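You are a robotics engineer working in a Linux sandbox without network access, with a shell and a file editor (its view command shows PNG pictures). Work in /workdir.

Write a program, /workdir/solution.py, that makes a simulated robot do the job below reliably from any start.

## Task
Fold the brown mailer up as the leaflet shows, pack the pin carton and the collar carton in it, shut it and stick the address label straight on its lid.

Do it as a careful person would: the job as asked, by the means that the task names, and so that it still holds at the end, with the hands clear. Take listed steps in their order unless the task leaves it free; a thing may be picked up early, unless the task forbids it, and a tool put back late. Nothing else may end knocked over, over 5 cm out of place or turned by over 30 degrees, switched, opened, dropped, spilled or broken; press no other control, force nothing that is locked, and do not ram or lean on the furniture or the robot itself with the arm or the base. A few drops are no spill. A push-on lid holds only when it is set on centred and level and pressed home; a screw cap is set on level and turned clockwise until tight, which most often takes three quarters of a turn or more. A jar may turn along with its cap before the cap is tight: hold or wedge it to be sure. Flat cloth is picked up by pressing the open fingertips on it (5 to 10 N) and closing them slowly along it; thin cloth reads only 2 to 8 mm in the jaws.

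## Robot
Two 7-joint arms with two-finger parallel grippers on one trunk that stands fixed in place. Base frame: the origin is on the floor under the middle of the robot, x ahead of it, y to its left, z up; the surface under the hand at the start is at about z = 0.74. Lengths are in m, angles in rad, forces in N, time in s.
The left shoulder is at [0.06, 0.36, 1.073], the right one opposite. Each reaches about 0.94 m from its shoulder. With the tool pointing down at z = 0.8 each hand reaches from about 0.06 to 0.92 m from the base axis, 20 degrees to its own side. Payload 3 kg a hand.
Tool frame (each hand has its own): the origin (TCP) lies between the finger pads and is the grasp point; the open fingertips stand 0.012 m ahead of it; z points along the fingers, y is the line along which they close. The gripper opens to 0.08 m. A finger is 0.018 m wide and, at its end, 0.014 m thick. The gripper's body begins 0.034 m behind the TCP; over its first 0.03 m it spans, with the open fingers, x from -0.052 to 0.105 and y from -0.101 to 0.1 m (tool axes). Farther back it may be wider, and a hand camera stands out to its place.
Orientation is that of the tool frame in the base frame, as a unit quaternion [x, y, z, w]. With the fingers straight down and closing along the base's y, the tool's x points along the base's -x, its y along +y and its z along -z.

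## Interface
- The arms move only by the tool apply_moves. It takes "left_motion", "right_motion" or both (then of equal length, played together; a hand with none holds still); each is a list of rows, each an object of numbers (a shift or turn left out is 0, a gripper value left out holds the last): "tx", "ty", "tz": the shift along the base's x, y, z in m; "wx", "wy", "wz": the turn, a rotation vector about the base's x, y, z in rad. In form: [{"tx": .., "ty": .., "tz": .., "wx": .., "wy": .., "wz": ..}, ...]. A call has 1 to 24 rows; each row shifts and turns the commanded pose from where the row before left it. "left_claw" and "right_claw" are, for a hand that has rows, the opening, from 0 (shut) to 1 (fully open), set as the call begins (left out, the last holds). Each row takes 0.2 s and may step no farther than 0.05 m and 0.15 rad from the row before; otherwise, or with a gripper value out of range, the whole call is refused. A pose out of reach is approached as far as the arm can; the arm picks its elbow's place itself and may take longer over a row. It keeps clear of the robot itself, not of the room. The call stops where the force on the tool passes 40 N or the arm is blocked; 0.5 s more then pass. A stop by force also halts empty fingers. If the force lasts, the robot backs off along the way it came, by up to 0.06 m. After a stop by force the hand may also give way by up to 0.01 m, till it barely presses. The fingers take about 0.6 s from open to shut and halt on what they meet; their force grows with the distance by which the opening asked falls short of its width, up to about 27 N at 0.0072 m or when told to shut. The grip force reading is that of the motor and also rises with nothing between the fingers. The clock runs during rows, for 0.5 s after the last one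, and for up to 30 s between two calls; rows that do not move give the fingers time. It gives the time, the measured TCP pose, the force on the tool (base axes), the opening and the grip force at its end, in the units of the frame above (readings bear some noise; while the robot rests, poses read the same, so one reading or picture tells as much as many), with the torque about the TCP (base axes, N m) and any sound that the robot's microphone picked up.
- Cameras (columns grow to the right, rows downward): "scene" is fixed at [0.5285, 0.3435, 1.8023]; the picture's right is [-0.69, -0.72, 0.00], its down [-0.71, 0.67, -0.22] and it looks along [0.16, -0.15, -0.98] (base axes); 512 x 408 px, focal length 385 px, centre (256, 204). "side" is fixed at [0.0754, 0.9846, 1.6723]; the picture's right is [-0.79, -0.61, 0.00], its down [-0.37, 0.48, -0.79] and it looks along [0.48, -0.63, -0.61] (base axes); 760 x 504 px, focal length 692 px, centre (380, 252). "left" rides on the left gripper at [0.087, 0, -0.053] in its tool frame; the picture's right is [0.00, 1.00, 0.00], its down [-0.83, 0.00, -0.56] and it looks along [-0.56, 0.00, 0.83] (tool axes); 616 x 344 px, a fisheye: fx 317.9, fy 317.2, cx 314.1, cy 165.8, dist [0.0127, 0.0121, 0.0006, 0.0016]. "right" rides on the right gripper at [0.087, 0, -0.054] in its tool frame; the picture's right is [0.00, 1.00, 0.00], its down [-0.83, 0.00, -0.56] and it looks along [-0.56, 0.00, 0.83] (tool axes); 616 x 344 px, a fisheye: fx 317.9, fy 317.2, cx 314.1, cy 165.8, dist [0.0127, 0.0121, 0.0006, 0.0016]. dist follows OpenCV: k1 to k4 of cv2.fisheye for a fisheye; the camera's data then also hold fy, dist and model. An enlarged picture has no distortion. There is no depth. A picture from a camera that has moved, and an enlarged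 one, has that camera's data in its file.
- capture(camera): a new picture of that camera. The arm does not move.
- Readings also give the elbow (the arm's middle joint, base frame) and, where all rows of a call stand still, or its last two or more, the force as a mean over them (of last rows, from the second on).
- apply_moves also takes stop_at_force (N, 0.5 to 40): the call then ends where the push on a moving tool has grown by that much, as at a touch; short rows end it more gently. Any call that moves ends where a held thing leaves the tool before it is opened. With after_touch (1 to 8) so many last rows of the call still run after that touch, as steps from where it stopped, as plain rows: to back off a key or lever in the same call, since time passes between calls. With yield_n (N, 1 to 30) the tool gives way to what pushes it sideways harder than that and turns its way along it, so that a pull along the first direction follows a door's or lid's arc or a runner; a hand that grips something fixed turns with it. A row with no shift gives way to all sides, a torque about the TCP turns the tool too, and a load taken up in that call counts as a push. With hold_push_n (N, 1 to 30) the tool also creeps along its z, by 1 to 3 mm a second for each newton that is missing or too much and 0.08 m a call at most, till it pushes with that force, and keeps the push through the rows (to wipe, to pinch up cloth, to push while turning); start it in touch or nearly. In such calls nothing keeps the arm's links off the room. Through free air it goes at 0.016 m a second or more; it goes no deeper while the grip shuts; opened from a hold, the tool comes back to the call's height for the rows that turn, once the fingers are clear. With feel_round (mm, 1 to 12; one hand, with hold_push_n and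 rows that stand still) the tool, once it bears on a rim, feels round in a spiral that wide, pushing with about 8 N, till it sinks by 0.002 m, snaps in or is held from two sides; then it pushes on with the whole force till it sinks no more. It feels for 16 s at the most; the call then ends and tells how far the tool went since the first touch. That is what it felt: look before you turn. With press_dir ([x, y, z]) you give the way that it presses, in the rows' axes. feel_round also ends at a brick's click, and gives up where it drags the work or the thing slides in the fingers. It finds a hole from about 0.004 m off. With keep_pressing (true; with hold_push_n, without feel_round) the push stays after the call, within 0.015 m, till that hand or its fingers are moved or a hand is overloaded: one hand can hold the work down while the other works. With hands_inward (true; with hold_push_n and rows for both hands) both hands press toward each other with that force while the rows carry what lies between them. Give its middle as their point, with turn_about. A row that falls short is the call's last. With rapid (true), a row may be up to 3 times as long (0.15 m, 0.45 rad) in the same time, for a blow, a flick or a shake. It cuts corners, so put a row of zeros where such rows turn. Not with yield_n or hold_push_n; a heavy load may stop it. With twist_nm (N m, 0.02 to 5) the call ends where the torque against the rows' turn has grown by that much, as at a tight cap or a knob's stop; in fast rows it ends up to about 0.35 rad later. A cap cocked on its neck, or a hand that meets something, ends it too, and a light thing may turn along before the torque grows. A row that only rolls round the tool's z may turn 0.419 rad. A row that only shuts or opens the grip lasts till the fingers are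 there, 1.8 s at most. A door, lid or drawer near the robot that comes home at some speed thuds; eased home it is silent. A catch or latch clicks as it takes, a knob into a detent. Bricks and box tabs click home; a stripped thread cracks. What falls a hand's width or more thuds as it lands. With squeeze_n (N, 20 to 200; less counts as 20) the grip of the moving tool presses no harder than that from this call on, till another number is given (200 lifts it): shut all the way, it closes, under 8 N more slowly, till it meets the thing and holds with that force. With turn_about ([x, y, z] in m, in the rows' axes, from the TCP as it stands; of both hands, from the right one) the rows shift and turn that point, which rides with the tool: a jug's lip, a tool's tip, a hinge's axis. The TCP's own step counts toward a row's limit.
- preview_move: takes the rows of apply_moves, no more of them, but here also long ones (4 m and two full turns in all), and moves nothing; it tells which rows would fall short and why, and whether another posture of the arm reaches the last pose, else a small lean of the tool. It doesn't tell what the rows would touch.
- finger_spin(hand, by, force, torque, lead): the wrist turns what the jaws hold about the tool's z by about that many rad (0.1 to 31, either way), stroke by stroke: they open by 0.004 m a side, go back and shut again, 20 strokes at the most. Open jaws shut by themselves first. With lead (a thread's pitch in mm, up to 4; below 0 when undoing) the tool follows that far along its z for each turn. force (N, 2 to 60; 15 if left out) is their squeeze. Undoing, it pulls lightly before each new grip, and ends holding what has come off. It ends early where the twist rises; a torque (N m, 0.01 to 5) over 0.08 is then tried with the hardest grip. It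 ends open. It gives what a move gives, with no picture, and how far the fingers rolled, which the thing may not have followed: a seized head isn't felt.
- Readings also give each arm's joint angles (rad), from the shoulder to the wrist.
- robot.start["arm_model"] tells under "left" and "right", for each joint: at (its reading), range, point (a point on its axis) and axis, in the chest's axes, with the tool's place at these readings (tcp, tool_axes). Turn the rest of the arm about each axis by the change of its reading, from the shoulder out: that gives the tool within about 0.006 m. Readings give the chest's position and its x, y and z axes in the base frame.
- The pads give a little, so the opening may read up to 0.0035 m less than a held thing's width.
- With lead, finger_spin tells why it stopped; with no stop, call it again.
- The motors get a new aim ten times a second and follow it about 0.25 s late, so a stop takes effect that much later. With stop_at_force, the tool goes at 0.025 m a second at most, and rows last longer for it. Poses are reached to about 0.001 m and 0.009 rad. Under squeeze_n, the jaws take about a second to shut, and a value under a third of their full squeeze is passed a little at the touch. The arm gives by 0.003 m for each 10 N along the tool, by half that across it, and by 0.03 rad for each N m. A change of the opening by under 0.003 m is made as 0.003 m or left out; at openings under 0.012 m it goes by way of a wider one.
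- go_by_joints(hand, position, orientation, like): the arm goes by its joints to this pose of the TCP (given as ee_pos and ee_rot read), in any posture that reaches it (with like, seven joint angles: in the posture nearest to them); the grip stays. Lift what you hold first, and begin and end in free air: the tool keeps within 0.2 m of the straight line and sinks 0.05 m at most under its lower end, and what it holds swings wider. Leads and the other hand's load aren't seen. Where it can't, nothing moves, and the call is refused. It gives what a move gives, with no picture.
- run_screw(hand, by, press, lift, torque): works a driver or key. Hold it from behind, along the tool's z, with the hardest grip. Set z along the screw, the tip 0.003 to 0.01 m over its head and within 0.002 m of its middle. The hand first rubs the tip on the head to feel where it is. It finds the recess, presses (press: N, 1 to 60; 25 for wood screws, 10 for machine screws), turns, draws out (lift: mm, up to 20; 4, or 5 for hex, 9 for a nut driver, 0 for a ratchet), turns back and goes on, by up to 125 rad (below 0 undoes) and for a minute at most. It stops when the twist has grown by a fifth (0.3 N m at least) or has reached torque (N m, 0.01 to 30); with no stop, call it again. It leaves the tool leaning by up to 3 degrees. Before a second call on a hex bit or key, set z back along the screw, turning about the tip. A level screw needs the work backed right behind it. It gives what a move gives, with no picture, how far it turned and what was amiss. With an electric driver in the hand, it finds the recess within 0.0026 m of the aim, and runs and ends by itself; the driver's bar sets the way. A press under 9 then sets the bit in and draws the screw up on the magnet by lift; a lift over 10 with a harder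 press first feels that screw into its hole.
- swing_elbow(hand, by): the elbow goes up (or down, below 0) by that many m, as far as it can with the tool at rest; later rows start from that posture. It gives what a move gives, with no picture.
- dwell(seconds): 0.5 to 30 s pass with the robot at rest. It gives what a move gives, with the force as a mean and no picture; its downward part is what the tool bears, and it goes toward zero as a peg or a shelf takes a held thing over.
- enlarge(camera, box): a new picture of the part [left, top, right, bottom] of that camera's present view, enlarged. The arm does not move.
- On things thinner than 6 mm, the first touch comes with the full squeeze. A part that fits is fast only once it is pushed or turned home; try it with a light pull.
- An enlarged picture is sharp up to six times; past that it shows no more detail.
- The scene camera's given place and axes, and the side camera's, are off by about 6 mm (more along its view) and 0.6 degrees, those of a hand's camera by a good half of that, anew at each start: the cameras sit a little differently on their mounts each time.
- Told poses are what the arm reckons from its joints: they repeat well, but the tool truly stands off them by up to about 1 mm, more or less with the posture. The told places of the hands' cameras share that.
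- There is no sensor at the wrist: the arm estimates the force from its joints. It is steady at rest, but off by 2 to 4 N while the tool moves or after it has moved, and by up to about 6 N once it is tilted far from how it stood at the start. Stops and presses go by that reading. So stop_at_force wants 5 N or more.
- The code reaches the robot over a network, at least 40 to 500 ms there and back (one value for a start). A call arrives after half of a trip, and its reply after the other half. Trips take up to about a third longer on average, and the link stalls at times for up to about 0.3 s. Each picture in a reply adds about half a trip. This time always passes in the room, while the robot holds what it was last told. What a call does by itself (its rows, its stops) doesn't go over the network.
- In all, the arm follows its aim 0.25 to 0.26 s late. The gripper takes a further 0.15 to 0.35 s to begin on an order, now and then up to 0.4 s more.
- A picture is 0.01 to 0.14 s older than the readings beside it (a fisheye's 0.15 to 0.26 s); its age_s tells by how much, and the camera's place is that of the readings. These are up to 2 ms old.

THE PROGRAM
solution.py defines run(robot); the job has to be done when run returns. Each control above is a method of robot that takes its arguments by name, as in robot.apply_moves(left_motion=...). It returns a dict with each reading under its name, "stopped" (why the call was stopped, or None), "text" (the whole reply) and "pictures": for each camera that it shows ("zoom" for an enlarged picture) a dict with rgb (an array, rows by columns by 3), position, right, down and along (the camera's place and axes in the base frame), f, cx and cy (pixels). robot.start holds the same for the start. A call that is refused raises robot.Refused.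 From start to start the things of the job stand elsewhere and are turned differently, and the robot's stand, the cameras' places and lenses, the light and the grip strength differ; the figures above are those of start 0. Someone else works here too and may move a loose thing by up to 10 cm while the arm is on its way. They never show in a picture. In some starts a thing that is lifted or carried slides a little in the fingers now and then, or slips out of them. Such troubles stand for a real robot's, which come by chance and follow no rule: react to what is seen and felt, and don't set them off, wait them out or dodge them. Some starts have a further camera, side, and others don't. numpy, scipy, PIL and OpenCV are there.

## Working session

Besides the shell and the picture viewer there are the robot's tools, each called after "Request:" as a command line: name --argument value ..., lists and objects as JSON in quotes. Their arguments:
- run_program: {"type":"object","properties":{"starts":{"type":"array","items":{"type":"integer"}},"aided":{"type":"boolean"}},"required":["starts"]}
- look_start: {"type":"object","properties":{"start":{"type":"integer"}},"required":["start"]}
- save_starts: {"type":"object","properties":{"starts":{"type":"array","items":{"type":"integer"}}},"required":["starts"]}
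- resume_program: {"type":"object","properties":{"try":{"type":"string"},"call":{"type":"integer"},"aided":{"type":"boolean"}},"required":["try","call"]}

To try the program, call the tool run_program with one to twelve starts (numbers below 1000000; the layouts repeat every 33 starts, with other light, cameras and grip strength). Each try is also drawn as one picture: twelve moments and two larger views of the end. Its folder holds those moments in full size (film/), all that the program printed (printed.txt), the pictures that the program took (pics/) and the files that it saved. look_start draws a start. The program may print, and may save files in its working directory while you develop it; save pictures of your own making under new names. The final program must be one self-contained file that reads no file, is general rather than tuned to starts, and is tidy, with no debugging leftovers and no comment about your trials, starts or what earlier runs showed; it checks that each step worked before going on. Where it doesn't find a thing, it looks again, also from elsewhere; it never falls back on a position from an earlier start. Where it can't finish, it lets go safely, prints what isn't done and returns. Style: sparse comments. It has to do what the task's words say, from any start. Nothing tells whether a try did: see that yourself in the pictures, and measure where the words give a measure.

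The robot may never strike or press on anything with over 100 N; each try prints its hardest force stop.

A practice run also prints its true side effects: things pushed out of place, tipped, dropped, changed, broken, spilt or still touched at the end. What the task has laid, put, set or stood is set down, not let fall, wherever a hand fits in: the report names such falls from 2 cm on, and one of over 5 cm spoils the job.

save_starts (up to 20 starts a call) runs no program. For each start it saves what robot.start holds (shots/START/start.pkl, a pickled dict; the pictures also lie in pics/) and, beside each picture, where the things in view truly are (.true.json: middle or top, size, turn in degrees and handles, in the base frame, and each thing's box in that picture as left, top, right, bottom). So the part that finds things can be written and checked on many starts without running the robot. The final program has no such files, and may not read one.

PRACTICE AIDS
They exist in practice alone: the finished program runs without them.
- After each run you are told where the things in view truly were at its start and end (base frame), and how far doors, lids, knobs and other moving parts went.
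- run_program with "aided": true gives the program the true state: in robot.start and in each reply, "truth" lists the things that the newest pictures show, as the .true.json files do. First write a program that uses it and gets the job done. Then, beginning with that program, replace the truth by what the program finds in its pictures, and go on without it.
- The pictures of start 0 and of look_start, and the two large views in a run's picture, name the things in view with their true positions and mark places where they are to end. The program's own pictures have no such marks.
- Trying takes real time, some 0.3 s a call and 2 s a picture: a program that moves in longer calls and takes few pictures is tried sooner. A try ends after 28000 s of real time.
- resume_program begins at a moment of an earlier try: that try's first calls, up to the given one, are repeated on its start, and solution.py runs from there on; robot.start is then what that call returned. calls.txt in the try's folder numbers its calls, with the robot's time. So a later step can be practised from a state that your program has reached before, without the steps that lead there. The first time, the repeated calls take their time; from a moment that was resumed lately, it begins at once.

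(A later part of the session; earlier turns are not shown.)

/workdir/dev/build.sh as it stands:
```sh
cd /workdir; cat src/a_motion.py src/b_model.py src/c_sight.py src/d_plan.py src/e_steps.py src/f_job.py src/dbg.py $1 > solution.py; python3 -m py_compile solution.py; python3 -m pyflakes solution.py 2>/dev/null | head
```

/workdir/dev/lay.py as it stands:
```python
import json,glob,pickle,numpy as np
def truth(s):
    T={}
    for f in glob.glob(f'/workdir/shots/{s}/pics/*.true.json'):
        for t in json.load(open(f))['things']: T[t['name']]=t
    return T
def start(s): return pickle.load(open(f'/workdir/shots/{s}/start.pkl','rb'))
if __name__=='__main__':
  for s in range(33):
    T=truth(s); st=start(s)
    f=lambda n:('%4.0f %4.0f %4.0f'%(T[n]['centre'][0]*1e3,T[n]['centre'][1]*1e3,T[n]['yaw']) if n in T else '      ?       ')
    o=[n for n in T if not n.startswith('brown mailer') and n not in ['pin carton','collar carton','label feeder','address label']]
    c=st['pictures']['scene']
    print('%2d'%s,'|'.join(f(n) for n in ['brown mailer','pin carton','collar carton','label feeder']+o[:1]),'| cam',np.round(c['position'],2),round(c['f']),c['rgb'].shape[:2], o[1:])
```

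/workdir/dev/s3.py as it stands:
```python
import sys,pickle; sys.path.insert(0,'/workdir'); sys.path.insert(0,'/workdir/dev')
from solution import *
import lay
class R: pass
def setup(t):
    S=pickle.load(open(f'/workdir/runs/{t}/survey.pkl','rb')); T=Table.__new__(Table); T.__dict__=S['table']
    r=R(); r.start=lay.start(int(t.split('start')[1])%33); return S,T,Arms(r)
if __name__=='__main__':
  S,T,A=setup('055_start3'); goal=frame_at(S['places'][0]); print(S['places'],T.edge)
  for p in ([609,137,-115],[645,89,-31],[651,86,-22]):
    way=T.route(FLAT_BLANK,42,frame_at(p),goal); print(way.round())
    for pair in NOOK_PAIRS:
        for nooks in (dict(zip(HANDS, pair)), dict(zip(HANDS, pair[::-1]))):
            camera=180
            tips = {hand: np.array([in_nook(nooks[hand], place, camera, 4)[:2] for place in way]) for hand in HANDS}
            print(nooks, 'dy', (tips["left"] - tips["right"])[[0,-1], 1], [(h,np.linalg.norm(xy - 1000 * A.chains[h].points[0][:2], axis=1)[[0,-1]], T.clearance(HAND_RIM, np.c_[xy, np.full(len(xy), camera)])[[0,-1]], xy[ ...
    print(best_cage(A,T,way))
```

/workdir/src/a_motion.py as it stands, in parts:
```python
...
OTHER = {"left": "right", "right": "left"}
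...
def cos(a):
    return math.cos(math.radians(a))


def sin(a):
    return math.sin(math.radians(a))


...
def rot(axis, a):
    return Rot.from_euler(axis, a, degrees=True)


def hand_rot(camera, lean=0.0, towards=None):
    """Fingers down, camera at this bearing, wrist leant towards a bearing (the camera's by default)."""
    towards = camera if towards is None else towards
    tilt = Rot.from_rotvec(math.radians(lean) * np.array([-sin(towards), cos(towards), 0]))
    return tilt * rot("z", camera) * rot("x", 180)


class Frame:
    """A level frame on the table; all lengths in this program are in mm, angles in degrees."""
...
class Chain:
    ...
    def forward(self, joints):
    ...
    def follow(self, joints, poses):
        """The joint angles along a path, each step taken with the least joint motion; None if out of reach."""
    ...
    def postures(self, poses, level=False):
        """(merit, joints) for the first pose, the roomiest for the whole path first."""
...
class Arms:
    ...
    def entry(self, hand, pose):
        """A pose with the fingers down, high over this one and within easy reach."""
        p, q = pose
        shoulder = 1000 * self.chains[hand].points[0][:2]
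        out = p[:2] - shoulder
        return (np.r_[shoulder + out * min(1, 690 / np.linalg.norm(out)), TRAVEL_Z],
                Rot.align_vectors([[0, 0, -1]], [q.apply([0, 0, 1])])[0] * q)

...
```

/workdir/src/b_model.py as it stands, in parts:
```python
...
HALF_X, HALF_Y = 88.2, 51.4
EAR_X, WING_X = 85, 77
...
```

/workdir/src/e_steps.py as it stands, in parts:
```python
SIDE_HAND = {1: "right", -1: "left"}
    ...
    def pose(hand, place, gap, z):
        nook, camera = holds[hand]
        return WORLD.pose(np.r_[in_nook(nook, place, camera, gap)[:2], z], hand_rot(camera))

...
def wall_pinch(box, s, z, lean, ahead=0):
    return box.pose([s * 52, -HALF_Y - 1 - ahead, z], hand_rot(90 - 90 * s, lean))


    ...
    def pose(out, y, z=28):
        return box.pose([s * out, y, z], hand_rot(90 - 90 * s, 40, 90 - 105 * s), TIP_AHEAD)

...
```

```bash
cd /workdir; grep -v '^\.$\|^ *$' runs/062_start7/printed.txt | cut -c1-200
```

```text
[1] survey t=266 blank [631.  57.  -1.] err [1.7 0.6 0.2] cartons [([-138.9, -297.5,   51.5]), ([ 138.4, -189.1,  -54.9])] edge 452.0 places [([630.,  60.]), ([560.,   0.])] room 62 25
[12] a0 tip [ -0.1 269.8   0. ] F [0.4 8.5 0.3] M [-0.7 -0.6  2. ] back=-0.0 lid=0.0 tuck=-0.0 n=[12, 12, 12]
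[14] a7 tip [  0.1 269.5   6.2] F [ 2.4  8.1 -2. ] M [-0.7 -0.6  2. ] back=0.7 lid=1.2 tuck=-0.0 n=[14, 14, 14]
[16] a14 tip [  0.5 268.9  12.8] F [ 2.5 10.4 -0.5] M [-0.7 -0.6  2. ] back=1.3 lid=2.6 tuck=0.3 n=[16, 16, 16]
[18] a21 tip [  0.7 268.   19.6] F [ 6.1 12.4 -0.1] M [-0.7 -1.6  2. ] back=1.7 lid=4.4 tuck=1.0 n=[18, 18, 18]
[20] a28 tip [  1.2 267.   25. ] F [ 5.6 15.7 -0.4] M [-0.7 -1.6  1. ] back=1.7 lid=5.6 tuck=3.2 n=[20, 20, 20]
[22] a35 tip [  1.5 264.7  30.9] F [ 5.6 18.6  1.8] M [-0.7 -1.6  2. ] back=-0.0 lid=7.7 tuck=10.2 n=[22, 22, 22]
[24] a42 tip [  0.9 256.2  36. ] F [3.4 9.4 2.1] M [-0.7 -1.6  2. ] back=-0.0 lid=0.0 tuck=37.4 n=[24, 24, 24]
[26] off tip [ -0.3 301.1  40.5] F [ 1.5 -0.2 -1.2] M [-0.7 -1.6  2. ] back=-0.1 lid=0.1 tuck=15.0 n=[26, 26, 26]
[27] end address label [  56. -427.   75.] yaw -98.0 tilt 0
[27] end pin carton [ 16. 512.  10.] yaw -178.0 tilt 0
[27] end collar carton [-120.  507.    9.] yaw -179.0 tilt 0
[27] fw=89 lfe=-26 rfe=-26 tf=15
[27] end t=301
```

```bash
cd /workdir; grep -v 'heard\|inside\|^\.$\|^ *$\|in hand\|glance\|again' runs/060_start18/printed.txt | sed -n '/raise the back/,/raise a side/p' | cut -c1-190; sed -n 330,347p runs/060_start18/calls.txt | tr '\n' ';'; ls runs/060_start18/film; grep -l 'meet the other' runs/05[4-9]*/printed.txt runs/060*/printed.txt | xargs grep -o "\['[a-z_]*'\] [a-z]* hand out of reach.*meet the other" | sed 's/out of reach.*//' | sort | uniq -c
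```

```text
[222] raise the back wall
[230]   look t=450 at [682.  54.  -2.] err [ 0.1 -1.4  0.3] misfit [0, 41822, 25603, 18336, 6618, 41343] bw=84 fw=85 lbe=-10 lfe=-12 rbe=-10 rfe=-12 tf=18
[247]   look t=492 at [557.  59. -90.] err [ 0.4 -0.9 -0.1] misfit [0] bw=79 fw=85 lbe=-10 lfe=-12 rbe=-10 rfe=-12 tf=18
[279] turn the ears in
[287]   look t=581 at [557.  59. -90.] err [ 0.9 -1.  -0.2] misfit [146, 616, 38, 533] bw=76 fw=86 lbe=-10 lfe=-12 rbe=86 rfe=87 tf=18
[319] turn the ears in
[327]   look t=674 at [557.  60. -90.] err [ 0.6 -1.2 -0.2] misfit [74, 632, 26, 26] bw=72 fw=86 lbe=-10 lfe=-12 rbe=80 rfe=89 tf=18
[345]   > ['fold_ear'] left hand out of reach, approached as far as the arm can: row 13 (row 13: the arm would meet the other arm; short by 0.007 m and 0.0 rad)
[345] turn the ears in: the left hand was stopped
[349] turn the ears in
[357]   look t=747 at [557.  59. -90.] err [ 0.6 -1.  -0.2] misfit [1243, 1954, 140, 873] bw=72 fw=86 lbe=72 lfe=-12 llw=4 rbe=80 rfe=89 tf=18
[375]   > ['fold_ear'] left hand out of reach, approached as far as the arm can: row 11 (row 11: the arm would meet the other arm; short by 0.005 m and 0.0 rad)
[375] turn the ears in: the left hand was stopped
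[377]   > ['withdraw'] left hand out of reach, approached as far as the arm can: row 1 (row 1: the arm would meet the other arm; short by 0.012 m and 0.0 rad)
[379] turn the ears in
[387]   look t=813 at [559.  43. -91.] err [ 0.2 -1.1 -0.1] misfit [1134, 1549, 938, 938] bw=76 fw=85 lbe=72 lfe=-12 llw=4 rbe=80 rfe=89 tf=18
[392]    unmoved [   0. 1492.]
[419] turn the ears in
[427]   look t=907 at [559.  42. -91.] err [ 0.8 -1.  -0.3] misfit [0, 618, 660, 660] bw=74 fw=86 lbe=84 lfe=88 llw=4 rbe=80 rfe=89 tf=18
[440]   edge 0.8 [-1 -8  0] [-3 -1 20] | [ -1 -12   5] [-4  1 20]
[447] raise a side wall
330 692.2 s apply_moves;331 692.2 s enlarge;332 692.4 s capture;333 696.0 s apply_moves;334 700.5 s go_by_joints;335 702.1 s apply_moves;336 704.6 s apply_moves;337 705.8 s apply_moves;338 708.0 s apply_moves;339 711.6 s dwell;340 714.5 s apply_moves;341 716.1 s apply_moves;342 721.6 s go_by_joints;343 723.1 s apply_moves;344 725.5 s apply_moves;345 729.8 s apply_moves;346 731.4 s apply_moves;347 733.2 s apply_moves;00_0s.png
01_36s.png
02_77s.png
03_163s.png
04_319s.png
05_445s.png
06_612s.png
07_765s.png
08_1046s.png
09_1404s.png
10_1501s.png
11_1620s.png
      2 runs/055_start1/printed.txt:['withdraw'] left hand 
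      1 runs/055_start24/printed.txt:['ready'] right hand 
      1 runs/059_start28/printed.txt:['ready'] left hand 
      1 runs/060_start1/printed.txt:['fold_ear'] left hand 
      2 runs/060_start18/printed.txt:['fold_ear'] left hand 
      1 runs/060_start18/printed.txt:['withdraw'] left hand 
```

```bash
cd /workdir; bash dev/build.sh; cat > dev/s6.py <<'E'
import sys; sys.path.insert(0,'/workdir/dev')
from s3 import *
S,T,A=setup('060_start18')
def links(c,j):
    tcp,tool,P,_=c.forward(j)
    pts=np.vstack([P[0],P[3],P[5],P[6],tcp-0.1*tool[:,2]])
    return np.vstack([np.linspace(a,b,8) for a,b in zip(pts,pts[1:])])
def test(bx,by,s):
    box=Frame(bx,by,740,-90); hand=SIDE_HAND[s]; holder=OTHER[hand]
    way=[wall_pinch(box,-s,z,35,a) for z,a in((130,35),(84,35),(82,0),(48,0))]
    way=[A.entry(holder,way[0])]+way; ch=A.chains[holder]; c=A.chains[hand]
    m,j=ch.postures(way)[0]; jh=ch.follow(j,way)[-1]; LH=links(ch,jh)
    out=f'{bx} {by} s{s} holder elbow {(LH[8]*1000).round()} wrist {(LH[16]*1000).round()}'
    for end in(1,-1):
        def behind(a):
            lean = np.interp(a, [25, 60, 90], [28, 22, 16]) if end > 0 else 0
            off = 1.5 + 7 * abs(sin(a)) + 9 * abs(cos(a))
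            tip = [s * (EAR_X + 37 * cos(a) + off * sin(a)), end * (HALF_Y + 1 - 37 * sin(a) + off * cos(a)), 28 + 4 * end]
            return box.pose(tip, hand_rot(-90, lean), (0, s * 47, 12))
        def beside(a, out, y, z):
            p, q = behind(a)
            return p + box.rot.apply([s * out, y, z]), q
        first, peak = (25, 155) if end > 0 else (-35, 147)
        P=[beside(first, 30, -20, 100)] + [behind(a) for a in (first, 60, 100, peak)]; P=[A.entry(hand,P[0])]+P
        res=[]
        for m,j in c.postures(P)[:7]:
            je=c.follow(j,P)[-1]; L=links(c,je); D=np.linalg.norm(L[:,None]-LH,axis=2); i,k=np.unravel_index(D.argmin(),D.shape)
            res.append(f'{m:.2f}/{L[8,1]*1000:.0f}/{D.min()*1000:.0f}@{i},{k}')
        out+=f'\n     end{end} '+' '.join(res)
    print(out)
for b in((557,59),(559,43),(545,72),(557,0),(525,177),(585,210)):
    for s in(-1,1): test(*b,s)
E
python3 dev/s6.py; grep -B3 -A3 'meet the other' runs/060_start1/printed.txt | cut -c1-150
```

```text
557 59 s-1 holder elbow [ 332. -377. 1253.] wrist [ 419. -136.  956.]
     end1 0.23/85/198@18,23 0.23/243/225@31,23 0.20/262/225@31,23 0.20/227/225@31,23 0.16/214/224@22,23 0.16/288/225@31,23 0.13/205/221@21,23
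     end-1 0.32/288/226@31,23 0.31/260/226@31,23 0.29/316/226@31,23 0.27/232/226@31,23 0.25/347/226@31,23 0.24/537/226@31,23 0.24/201/225@22,23
557 59 s1 holder elbow [ 243.  271. 1329.] wrist [ 447.  182. 1006.]
     end1 0.37/-182/225@31,23 0.35/-204/225@31,23 0.35/-253/225@31,23 0.34/-229/225@31,23 0.33/-163/225@31,23 0.30/-145/225@31,23 0.29/-100/220@19,21
     end-1 0.49/-230/226@31,23 0.45/-204/226@31,23 0.45/-255/226@31,23 0.42/-179/226@31,23 0.42/-282/226@31,23 0.39/-154/226@31,23 0.39/-309/226@31,23
559 43 s-1 holder elbow [ 327. -381. 1260.] wrist [ 419. -141.  963.]
     end1 0.24/239/225@31,23 0.24/92/201@18,23 0.23/222/225@31,23 0.21/261/225@31,23 0.19/208/224@22,23 0.16/289/225@31,23 0.16/231/225@31,23
     end-1 0.34/285/226@31,23 0.34/258/226@31,23 0.30/314/226@31,23 0.30/230/226@31,23 0.27/344/226@31,23 0.27/200/226@22,23 0.26/514/226@31,23
559 43 s1 holder elbow [ 247.  271. 1326.] wrist [ 447.  167. 1005.]
     end1 0.35/-189/225@31,23 0.33/-211/225@31,23 0.32/-236/225@31,23 0.31/-170/225@31,23 0.31/-261/225@31,23 0.28/-154/225@31,23 0.25/-83/211@15,19
     end-1 0.47/-236/226@31,23 0.43/-211/226@31,23 0.43/-263/226@31,23 0.40/-185/226@31,23 0.40/-290/226@31,23 0.37/-159/226@31,23 0.36/-318/226@31,23
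545 72 s-1 holder elbow [ 332. -367. 1253.] wrist [ 408. -125.  954.]
     end1 0.23/111/196@17,23 0.23/63/195@17,23 0.19/252/225@31,23 0.17/239/225@31,23 0.15/270/225@31,23 0.14/229/224@22,23 0.13/237/225@31,23
     end-1 0.28/291/226@31,23 0.26/263/226@31,23 0.24/319/226@31,23 0.22/234/226@22,23 0.21/350/226@31,23 0.19/41/209@19,23 0.19/561/226@31,23
545 72 s1 holder elbow [ 294.  471. 1272.] wrist [405. 249. 968.]
     end1 0.37/-182/225@31,23 0.35/-204/225@31,23 0.34/-163/225@31,23 0.34/-228/225@31,23 0.31/-146/225@31,23 0.29/-132/225@31,23 0.28/-106/223@21,23
     end-1 0.48/-224/226@31,23 0.44/-199/226@31,23 0.44/-249/226@31,23 0.41/-175/226@31,23 0.41/-275/226@31,23 0.38/-150/226@31,23 0.37/-302/226@31,23
557 0 s-1 holder elbow [ 309. -383. 1283.] wrist [ 421. -154.  984.]
     end1 0.28/212/225@31,23 0.27/233/225@31,23 0.26/195/225@31,23 0.24/258/225@31,23 0.22/181/225@31,23 0.22/194/225@31,23 0.20/174/224@22,23
     end-1 0.40/252/226@31,23 0.37/279/226@31,23 0.36/225/226@31,23 0.33/307/226@31,23 0.33/198/226@31,23 0.30/54/217@20,23 0.30/338/226@31,23
557 0 s1 holder elbow [ 309.  383. 1283.] wrist [421. 154. 984.]
     end1 0.28/-210/225@31,23 0.27/-231/225@31,23 0.25/-193/225@31,23 0.24/-256/225@31,23 0.22/-180/225@22,23 0.20/-175/224@22,23 0.17/-284/225@31,23
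     end-1 0.40/-255/226@31,23 0.36/-228/226@31,23 0.36/-282/226@31,23 0.33/-201/226@31,23 0.33/-310/226@31,23 0.30/-51/217@20,23 0.30/-84/219@20,23
525 177 s-1 holder elbow [ 332. -287. 1238.] wrist [396. -36. 943.]
     end1 0.21/84/177@15,23 0.20/619/225@31,23 0.20/564/225@31,23 0.19/147/175@15,23 0.09/300/222@21,23 0.08/303/223@22,23 0.08/296/217@20,23
     end-1 0.18/331/227@31,23 0.14/303/225@22,23 0.14/359/227@31,23 0.11/274/222@21,23 0.10/389/227@31,23 0.09/409/227@31,23 0.09/42/196@17,23
525 177 s1 holder elbow [ 240.  519. 1295.] wrist [389. 333. 982.]
     end1 0.45/-131/225@31,23 0.44/-153/225@31,23 0.42/-174/225@31,23 0.41/-111/225@31,23 0.39/-192/225@31,23 0.37/-91/225@31,23 0.33/-70/225@31,23
     end-1 0.50/-179/226@31,23 0.47/-158/226@31,23 0.47/-201/226@31,23 0.44/-138/226@31,23 0.43/-223/226@31,23 0.41/-119/226@31,23 0.41/-244/226@31,23
585 210 s-1 holder elbow [ 339. -263. 1213.] wrist [454.   0. 945.]
     end1 0.23/260/190@17,23 0.23/256/189@17,23 0.22/317/219@20,23 0.22/242/186@17,23 0.22/198/179@15,23 0.22/333/224@22,23 0.19/269/193@17,23
     end-1 0.36/335/226@22,23 0.35/365/227@31,23 0.33/306/223@21,23 0.31/395/227@31,23 0.29/275/219@20,23 0.28/427/227@31,23 0.28/98/196@17,23
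585 210 s1 holder elbow [ 258.  464. 1311.] wrist [460. 346. 996.]
     end1 0.46/-124/225@31,23 0.46/-146/225@31,23 0.44/-168/225@31,23 0.42/-102/225@31,23 0.40/-188/225@31,23 0.38/-81/225@31,23 0.37/-208/225@31,23
     end-1 0.50/-166/226@31,23 0.47/-145/226@31,23 0.47/-187/226@31,23 0.44/-126/226@31,23 0.44/-208/226@31,23 0.41/-109/226@31,23 0.41/-227/226@31,23
[188]   look t=386 at [544.  72. -90.] err [ 0.4 -0.3  0. ] misfit [0] bw=79 fw=87 lbe=-10 lfe=-18 rbe=-10 rfe=-18 tf=17
[220] turn the ears in
[228]   look t=475 at [545.  71. -90.] err [ 0.7  0.2 -0.2] misfit [0, 694, 223, 918] bw=76 fw=87 lbe=-10 lfe=-18 rbe=86 rfe=88 tf=16
[246]   > ['fold_ear'] left hand out of reach, approached as far as the arm can: row 14 (row 14: the arm would meet the other arm; short by 0.006 m an
[246] turn the ears in: the left hand was stopped
[250] turn the ears in
[258]   look t=550 at [545.  71. -90.] err [ 0.9  0.  -0.2] misfit [546, 1424, 176, 1086] bw=71 fw=87 lbe=77 lfe=-19 rbe=86 rfe=88 tf=16
```

```bash
cd /workdir; wc -l src/*.py; cat src/a_motion.py
```

```text
  334 src/a_motion.py
   93 src/b_model.py
  308 src/c_sight.py
   82 src/d_plan.py
   82 src/dbg.py
  598 src/e_steps.py
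  294 src/f_job.py
   36 src/r.py
 1827 total
import itertools
import math

import cv2
import numpy as np
from scipy.optimize import least_squares
from scipy.spatial.transform import Rotation as Rot

HANDS = ("left", "right")
OTHER = {"left": "right", "right": "left"}

TABLE_Z = 740
TRAVEL_Z = 1060

# Points of the hand in the tool frame (mm).
TIP = (0, 0, 12)
TIP_AHEAD = (-9, 0, 12)  # fingertip edge on the side away from the camera
TIP_BEHIND = (9, 0, 12)


class Failed(Exception):
    """The job can't go on."""


class Mishap(Exception):
    """A step went wrong and may be tried again."""


def cos(a):
    return math.cos(math.radians(a))


def sin(a):
    return math.sin(math.radians(a))


def wrap(a):
    return (a + 180) % 360 - 180


def rot(axis, a):
    return Rot.from_euler(axis, a, degrees=True)


def hand_rot(camera, lean=0.0, towards=None):
    """Fingers down, camera at this bearing, wrist leant towards a bearing (the camera's by default)."""
    towards = camera if towards is None else towards
    tilt = Rot.from_rotvec(math.radians(lean) * np.array([-sin(towards), cos(towards), 0]))
    return tilt * rot("z", camera) * rot("x", 180)


class Frame:
    """A level frame on the table; all lengths in this program are in mm, angles in degrees."""

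    def __init__(self, x, y, z, yaw):
        self.origin = np.array([x, y, z], float)
        self.yaw = yaw
        self.rot = rot("z", yaw)

    def point(self, p):
        return self.origin + self.rot.apply(np.asarray(p, float))

    def local(self, p):
        return self.rot.inv().apply(np.asarray(p, float) - self.origin)

    def pose(self, p, q, at=TIP):
        """The tool pose that puts the hand's point `at` on p."""
        q = self.rot * q
        return self.point(p) - q.apply(np.asarray(at, float)), q


WORLD = Frame(0, 0, 0, 0)


class Chain:
    """One arm's joints. It tells from which posture a path keeps clear of their ends."""

    def __init__(self, start, hand):
        model = start["arm_model"][hand]
        chest, axes = np.array(start["chest position"]), np.array(start["chest axes"])
        self.outward = 1 if hand == "left" else -1
        self.zero, self.range = np.array(model["at"]), np.array(model["range"])
        self.points = chest + np.array(model["point"]) @ axes
        self.axes = np.array(model["axis"]) @ axes
        self.axes /= np.linalg.norm(self.axes, axis=1)[:, None]
        self.tcp, self.tool = chest + np.array(model["tcp"]) @ axes, (np.array(model["tool_axes"]) @ axes).T

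    def forward(self, joints):
        turn, shift, points, axes = np.eye(3), np.zeros(3), [], []
        for point, axis, by in zip(self.points, self.axes, joints - self.zero):
            points.append(turn @ point + shift)
            axes.append(turn @ axis)
            step = cv2.Rodrigues(axes[-1] * by)[0]
            turn, shift = step @ turn, step @ (shift - points[-1]) + points[-1]
        return turn @ self.tcp + shift, turn @ self.tool, np.array(points), np.array(axes)

    def jacobian(self, joints):
        tcp, tool, points, axes = self.forward(joints)
        return tcp, tool, np.vstack([np.cross(axes, tcp - points).T, 0.3 * axes.T])

    def follow(self, joints, poses):
        """The joint angles along a path, each step taken with the least joint motion; None if out of reach."""
        trace = []
        for p, q in poses:
            for _ in range(80):
                tcp, tool, J = self.jacobian(joints)
                error = np.r_[p / 1000 - tcp, 0.3 * cv2.Rodrigues(q.as_matrix() @ tool.T)[0].ravel()]
                size = np.linalg.norm(error)
                if size < 0.002:
                    break
                joints = joints + J.T @ np.linalg.solve(J @ J.T + 1e-4 * np.eye(6), error * min(1, 0.03 / size))
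                trace.append(joints)
            else:
                return None
        return np.array(trace or [joints])

    def brought_to(self, joints, p):
        """The pose and the joints once the shoulder and the elbow have brought the tool to this point."""
        for _ in range(20):
            tcp, tool, J = self.jacobian(joints)
            step = np.r_[0.5 * np.linalg.pinv(J[:3, :4], 0.02) @ (p / 1000 - tcp), 0, 0, 0]
            joints = np.clip(joints + step, self.range[:, 0] + 0.1, self.range[:, 1] - 0.1)
        return (1000 * tcp, Rot.from_matrix(tool)), joints

    def swings(self, pose, wrist):
        """The postures that the arm passes through as its elbow swings with the tool held at this pose."""
        p, q = pose
        reach = p / 1000 - self.points[0]
        seed = np.array([math.atan2(reach[1], reach[0]), 0.3, 0, 2, wrist, 1, -0.8])
        _, tool, _, axes = self.forward(seed)
        roll = (Rot.align_vectors([tool[:, 2]], [q.apply([0, 0, 1])])[0] * q).apply([1, 0, 0]) @ tool
        seed[6] += math.atan2(roll[1], roll[0]) * np.sign(axes[6] @ tool[:, 2])
        first = self.follow(seed, [pose])
        if first is None:
            return
        yield first[-1]
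        for sign in (1, -1):
            joints, way = first[-1], sign * np.linalg.svd(self.jacobian(first[-1])[2])[2][-1]
            for _ in range(8):
                free = np.linalg.svd(self.jacobian(joints)[2])[2][-1]
                way = free * np.sign(free @ way)
                trace = self.follow(joints + 0.35 * way, [pose])
                if trace is None:
                    break
                joints = trace[-1]
                yield joints

    def postures(self, poses, level=False):
        """(merit, joints) for the first pose, the roomiest for the whole path first."""
        found = []
        for wrist in (0, -2, 2) if level else (0,):
            for joints in self.swings(poses[0], wrist):
                joints = joints - 2 * np.pi * np.round((joints - self.range.mean(1)) / (2 * np.pi))
                trace = self.follow(joints, poses)
                if trace is None:
                    continue
                points = np.array([self.forward(j)[2][3:] for j in trace[::4]])
                from_other = np.linalg.norm(points[..., :2] - self.points[0, :2] * [1, -1], axis=-1).min()
                room = min((trace - self.range[:, 0]).min(), (self.range[:, 1] - trace).min(), 4 * from_other - 0.7, 0.5)
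                x, y, z = points[:, 0].T
                off_trunk = not level or ((x > 0.06) | (abs(y) > 0.22)).all()
                if room > 0.03 and z.min() > 1.05 and off_trunk:
                    twist = 0.05 * abs(joints[2]) + (0 if level else 0.1 * np.abs(trace[:, 4]).max())
                    found.append((room - twist, joints))
        return sorted(found, key=lambda f: -f[0])


class Arms:
    def __init__(self, robot):
        self.robot = robot
        self.last = robot.start
        self.chains = {hand: Chain(robot.start, hand) for hand in HANDS}
        self.aim = {}
        self.clicks = 0
        self.laden = set()
        self.pushes = {}
        self.latest = "left"
        self.sync(*HANDS)

    def pose(self, hand):
        return np.array(self.last[hand + "_ee_pos"]) * 1000, Rot.from_quat(self.last[hand + "_ee_rot"])

    def at(self, hand, point=TIP):
        p, q = self.pose(hand)
        return p + q.apply(np.asarray(point, float))

    def force(self, hand):
        return np.array(self.last[hand + "_contact_force"])

    def width(self, hand):
        return self.last[hand + "_grip_width"] * 1000

    def sync(self, *hands):
        for hand in hands:
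            self.aim[hand] = self.pose(hand)

    def latest_first(self):
        return self.latest, OTHER[self.latest]

    def rows(self, paths, speed, spin):
        rows = {hand: [] for hand in paths}
        now = dict(self.aim)
        for i in range(max(map(len, paths.values()))):
            steps = {}
            for hand, path in paths.items():
                p, q = path[min(i, len(path) - 1)]
                steps[hand] = np.r_[(p - now[hand][0]) / 1000, (q * now[hand][1].inv()).as_rotvec()]
                now[hand] = (p, q)
            seconds = max(max(1000 * np.linalg.norm(s[:3]) / speed, math.degrees(np.linalg.norm(s[3:])) / spin)
                          for s in steps.values())
            n = max(1, math.ceil(seconds / 0.2 - 1e-6))
            for hand, s in steps.items():
                rows[hand] += [dict(zip(("tx", "ty", "tz", "wx", "wy", "wz"), map(float, s / n)))] * n
        return rows, now

    def move(self, paths, speed=200, spin=40, rest=0, jaws=None, **options):
        """Runs each hand through its poses. False if the move was stopped."""
        paths = {hand: path if isinstance(path, list) else [path] for hand, path in paths.items()}
        rows, end = self.rows(paths, speed, spin)
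        self.latest = next(iter(paths))
        self.pushes = {hand: force for hand, force in self.pushes.items() if hand not in paths}
        for hand, opening in (jaws or {}).items():
            options[hand + "_claw"] = float(np.clip(opening / 80, 0, 1))
        rows = {hand: r + [{"tx": 0.0}] * rest for hand, r in rows.items()}
        for i in range(0, len(next(iter(rows.values()))), 24):
            chunk = {hand + "_motion": r[i:i + 24] for hand, r in rows.items()}
            self.last = self.robot.apply_moves(**chunk, **options)
            self.clicks += sum(line.startswith("heard") and "click" in line for line in self.last["text"].splitlines())
            if self.last["stopped"] or "out of reach" in self.last["text"]:
                self.sync(*paths)
                return False
        self.aim = end
        return True

    def go(self, hand, path, jaws=None, **options):
        """A move that has to go through. Card that springs out of the jaws ends a call, but does no harm."""
        path = path if isinstance(path, list) else [path]
        for _ in range(4):
            if self.move({hand: path}, jaws=None if jaws is None else {hand: jaws}, **options):
                return
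            if "left the tool" not in (self.last["stopped"] or "") or hand in self.laden:
                break
            path = path[np.argmin([np.linalg.norm(p - self.aim[hand][0]) for p, _ in path]):]
        raise Mishap(f"the {hand} hand was stopped")

    def entry(self, hand, pose):
        """A pose with the fingers down, high over this one and within easy reach."""
        p, q = pose
        shoulder = 1000 * self.chains[hand].points[0][:2]
        out = p[:2] - shoulder
        return (np.r_[shoulder + out * min(1, 690 / np.linalg.norm(out)), TRAVEL_Z],
                Rot.align_vectors([[0, 0, -1]], [q.apply([0, 0, 1])])[0] * q)

    def ready(self, hand, poses, level=False):
        """Goes, high over everything, to a posture that suits these poses; it ends over the first.

        With level, the hand works lying down and goes straight to the first pose, with its wrist either way up.
        """
        p, q = self.aim[hand]
        if p[2] < TRAVEL_Z - (140 if level else 40):
            self.move({hand: (self.entry(hand, (p, q))[0], q)})
        if not level and poses[0][0][2] < TRAVEL_Z - 20:
            poses = [self.entry(hand, poses[0])] + poses
        for _, joints in self.chains[hand].postures(poses, level)[:12:2]:
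            if self.by_joints(hand, poses[0], joints) or self.in_hops(hand, poses[0], joints):
                return
        raise Mishap(f"the {hand} arm can't reach its work")

    def by_joints(self, hand, pose, joints):
        try:
            self.last = self.robot.go_by_joints(hand=hand, position=(pose[0] / 1000).tolist(),
                                                orientation=pose[1].as_quat().tolist(), like=joints.tolist())
        except self.robot.Refused:
            return False
        self.sync(hand)
        return True

    def in_hops(self, hand, pose, joints):
        """Changes the posture bit by bit, so that the fingertips keep to a straight line."""
        chain, p, first = self.chains[hand], self.pose(hand)[0], np.array(self.last[hand + "_joint angles"])
        for t in np.linspace(0, 1, 3 + int(np.abs(joints - first).max() / 0.7))[1:-1]:
            self.by_joints(hand, *chain.brought_to(first + t * (joints - first), p + t * (pose[0] - p)))
        return self.by_joints(hand, pose, joints)

    def reaches(self, hand, poses):
        return bool(self.chains[hand].postures([self.entry(hand, poses[0])] + poses))

    def shifted(self, hand, by):
        p, q = self.aim[hand]
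        return p + by, q

    def open(self, hand, opening):
        self.laden.discard(hand)
        self.move({hand: self.aim[hand]}, rest=4, jaws={hand: opening})
        self.sync(hand)

    def pinch(self, hand):
        for _ in range(2):
            if self.move({hand: self.aim[hand]}, rest=7, jaws={hand: 0}, squeeze_n=20):
                break
        return self.width(hand)

    def wait(self, seconds):
        self.last = self.robot.dwell(seconds=seconds)

    def touch_down(self, hand, depth, level):
        """Sinks until the hand bears on something, which has to be at about this level."""
        self.sync(hand)
        for _ in range(3):
            if self.move({hand: self.shifted(hand, [0, 0, -depth])}, speed=6, stop_at_force=6):
                break
            if "limit" in (self.last["stopped"] or "") and OTHER[hand] in self.pushes:  # a jolt ends the other's push
                self.press(OTHER[hand], self.pushes[OTHER[hand]])
            lowest = min(self.at(hand, edge)[2] for edge in (TIP_AHEAD, TIP_BEHIND))
            if lowest < level + 2.2:
                return
            depth = lowest - level + 5
        raise Mishap(f"the {hand} hand didn't land where it should")

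    def press(self, hand, force):
        self.move({hand: self.aim[hand]}, rest=8, hold_push_n=force, keep_pressing=True, press_dir=[0, 0, -1])
        self.pushes[hand] = force

    def rise(self, hand, by):
        self.sync(hand)
        self.move({hand: self.shifted(hand, [0, 0, by])}, speed=100)
        self.sync(hand)

    def withdraw(self, hand):
        """Lets go of whatever the hand pinches and backs out along its fingers."""
        self.sync(hand)
        if self.aim[hand][0][2] < TRAVEL_Z - 40:
            self.open(hand, max(self.width(hand) + 12, 30))
            self.move({hand: self.shifted(hand, self.aim[hand][1].apply([0, 0, -70]))}, speed=60)
```

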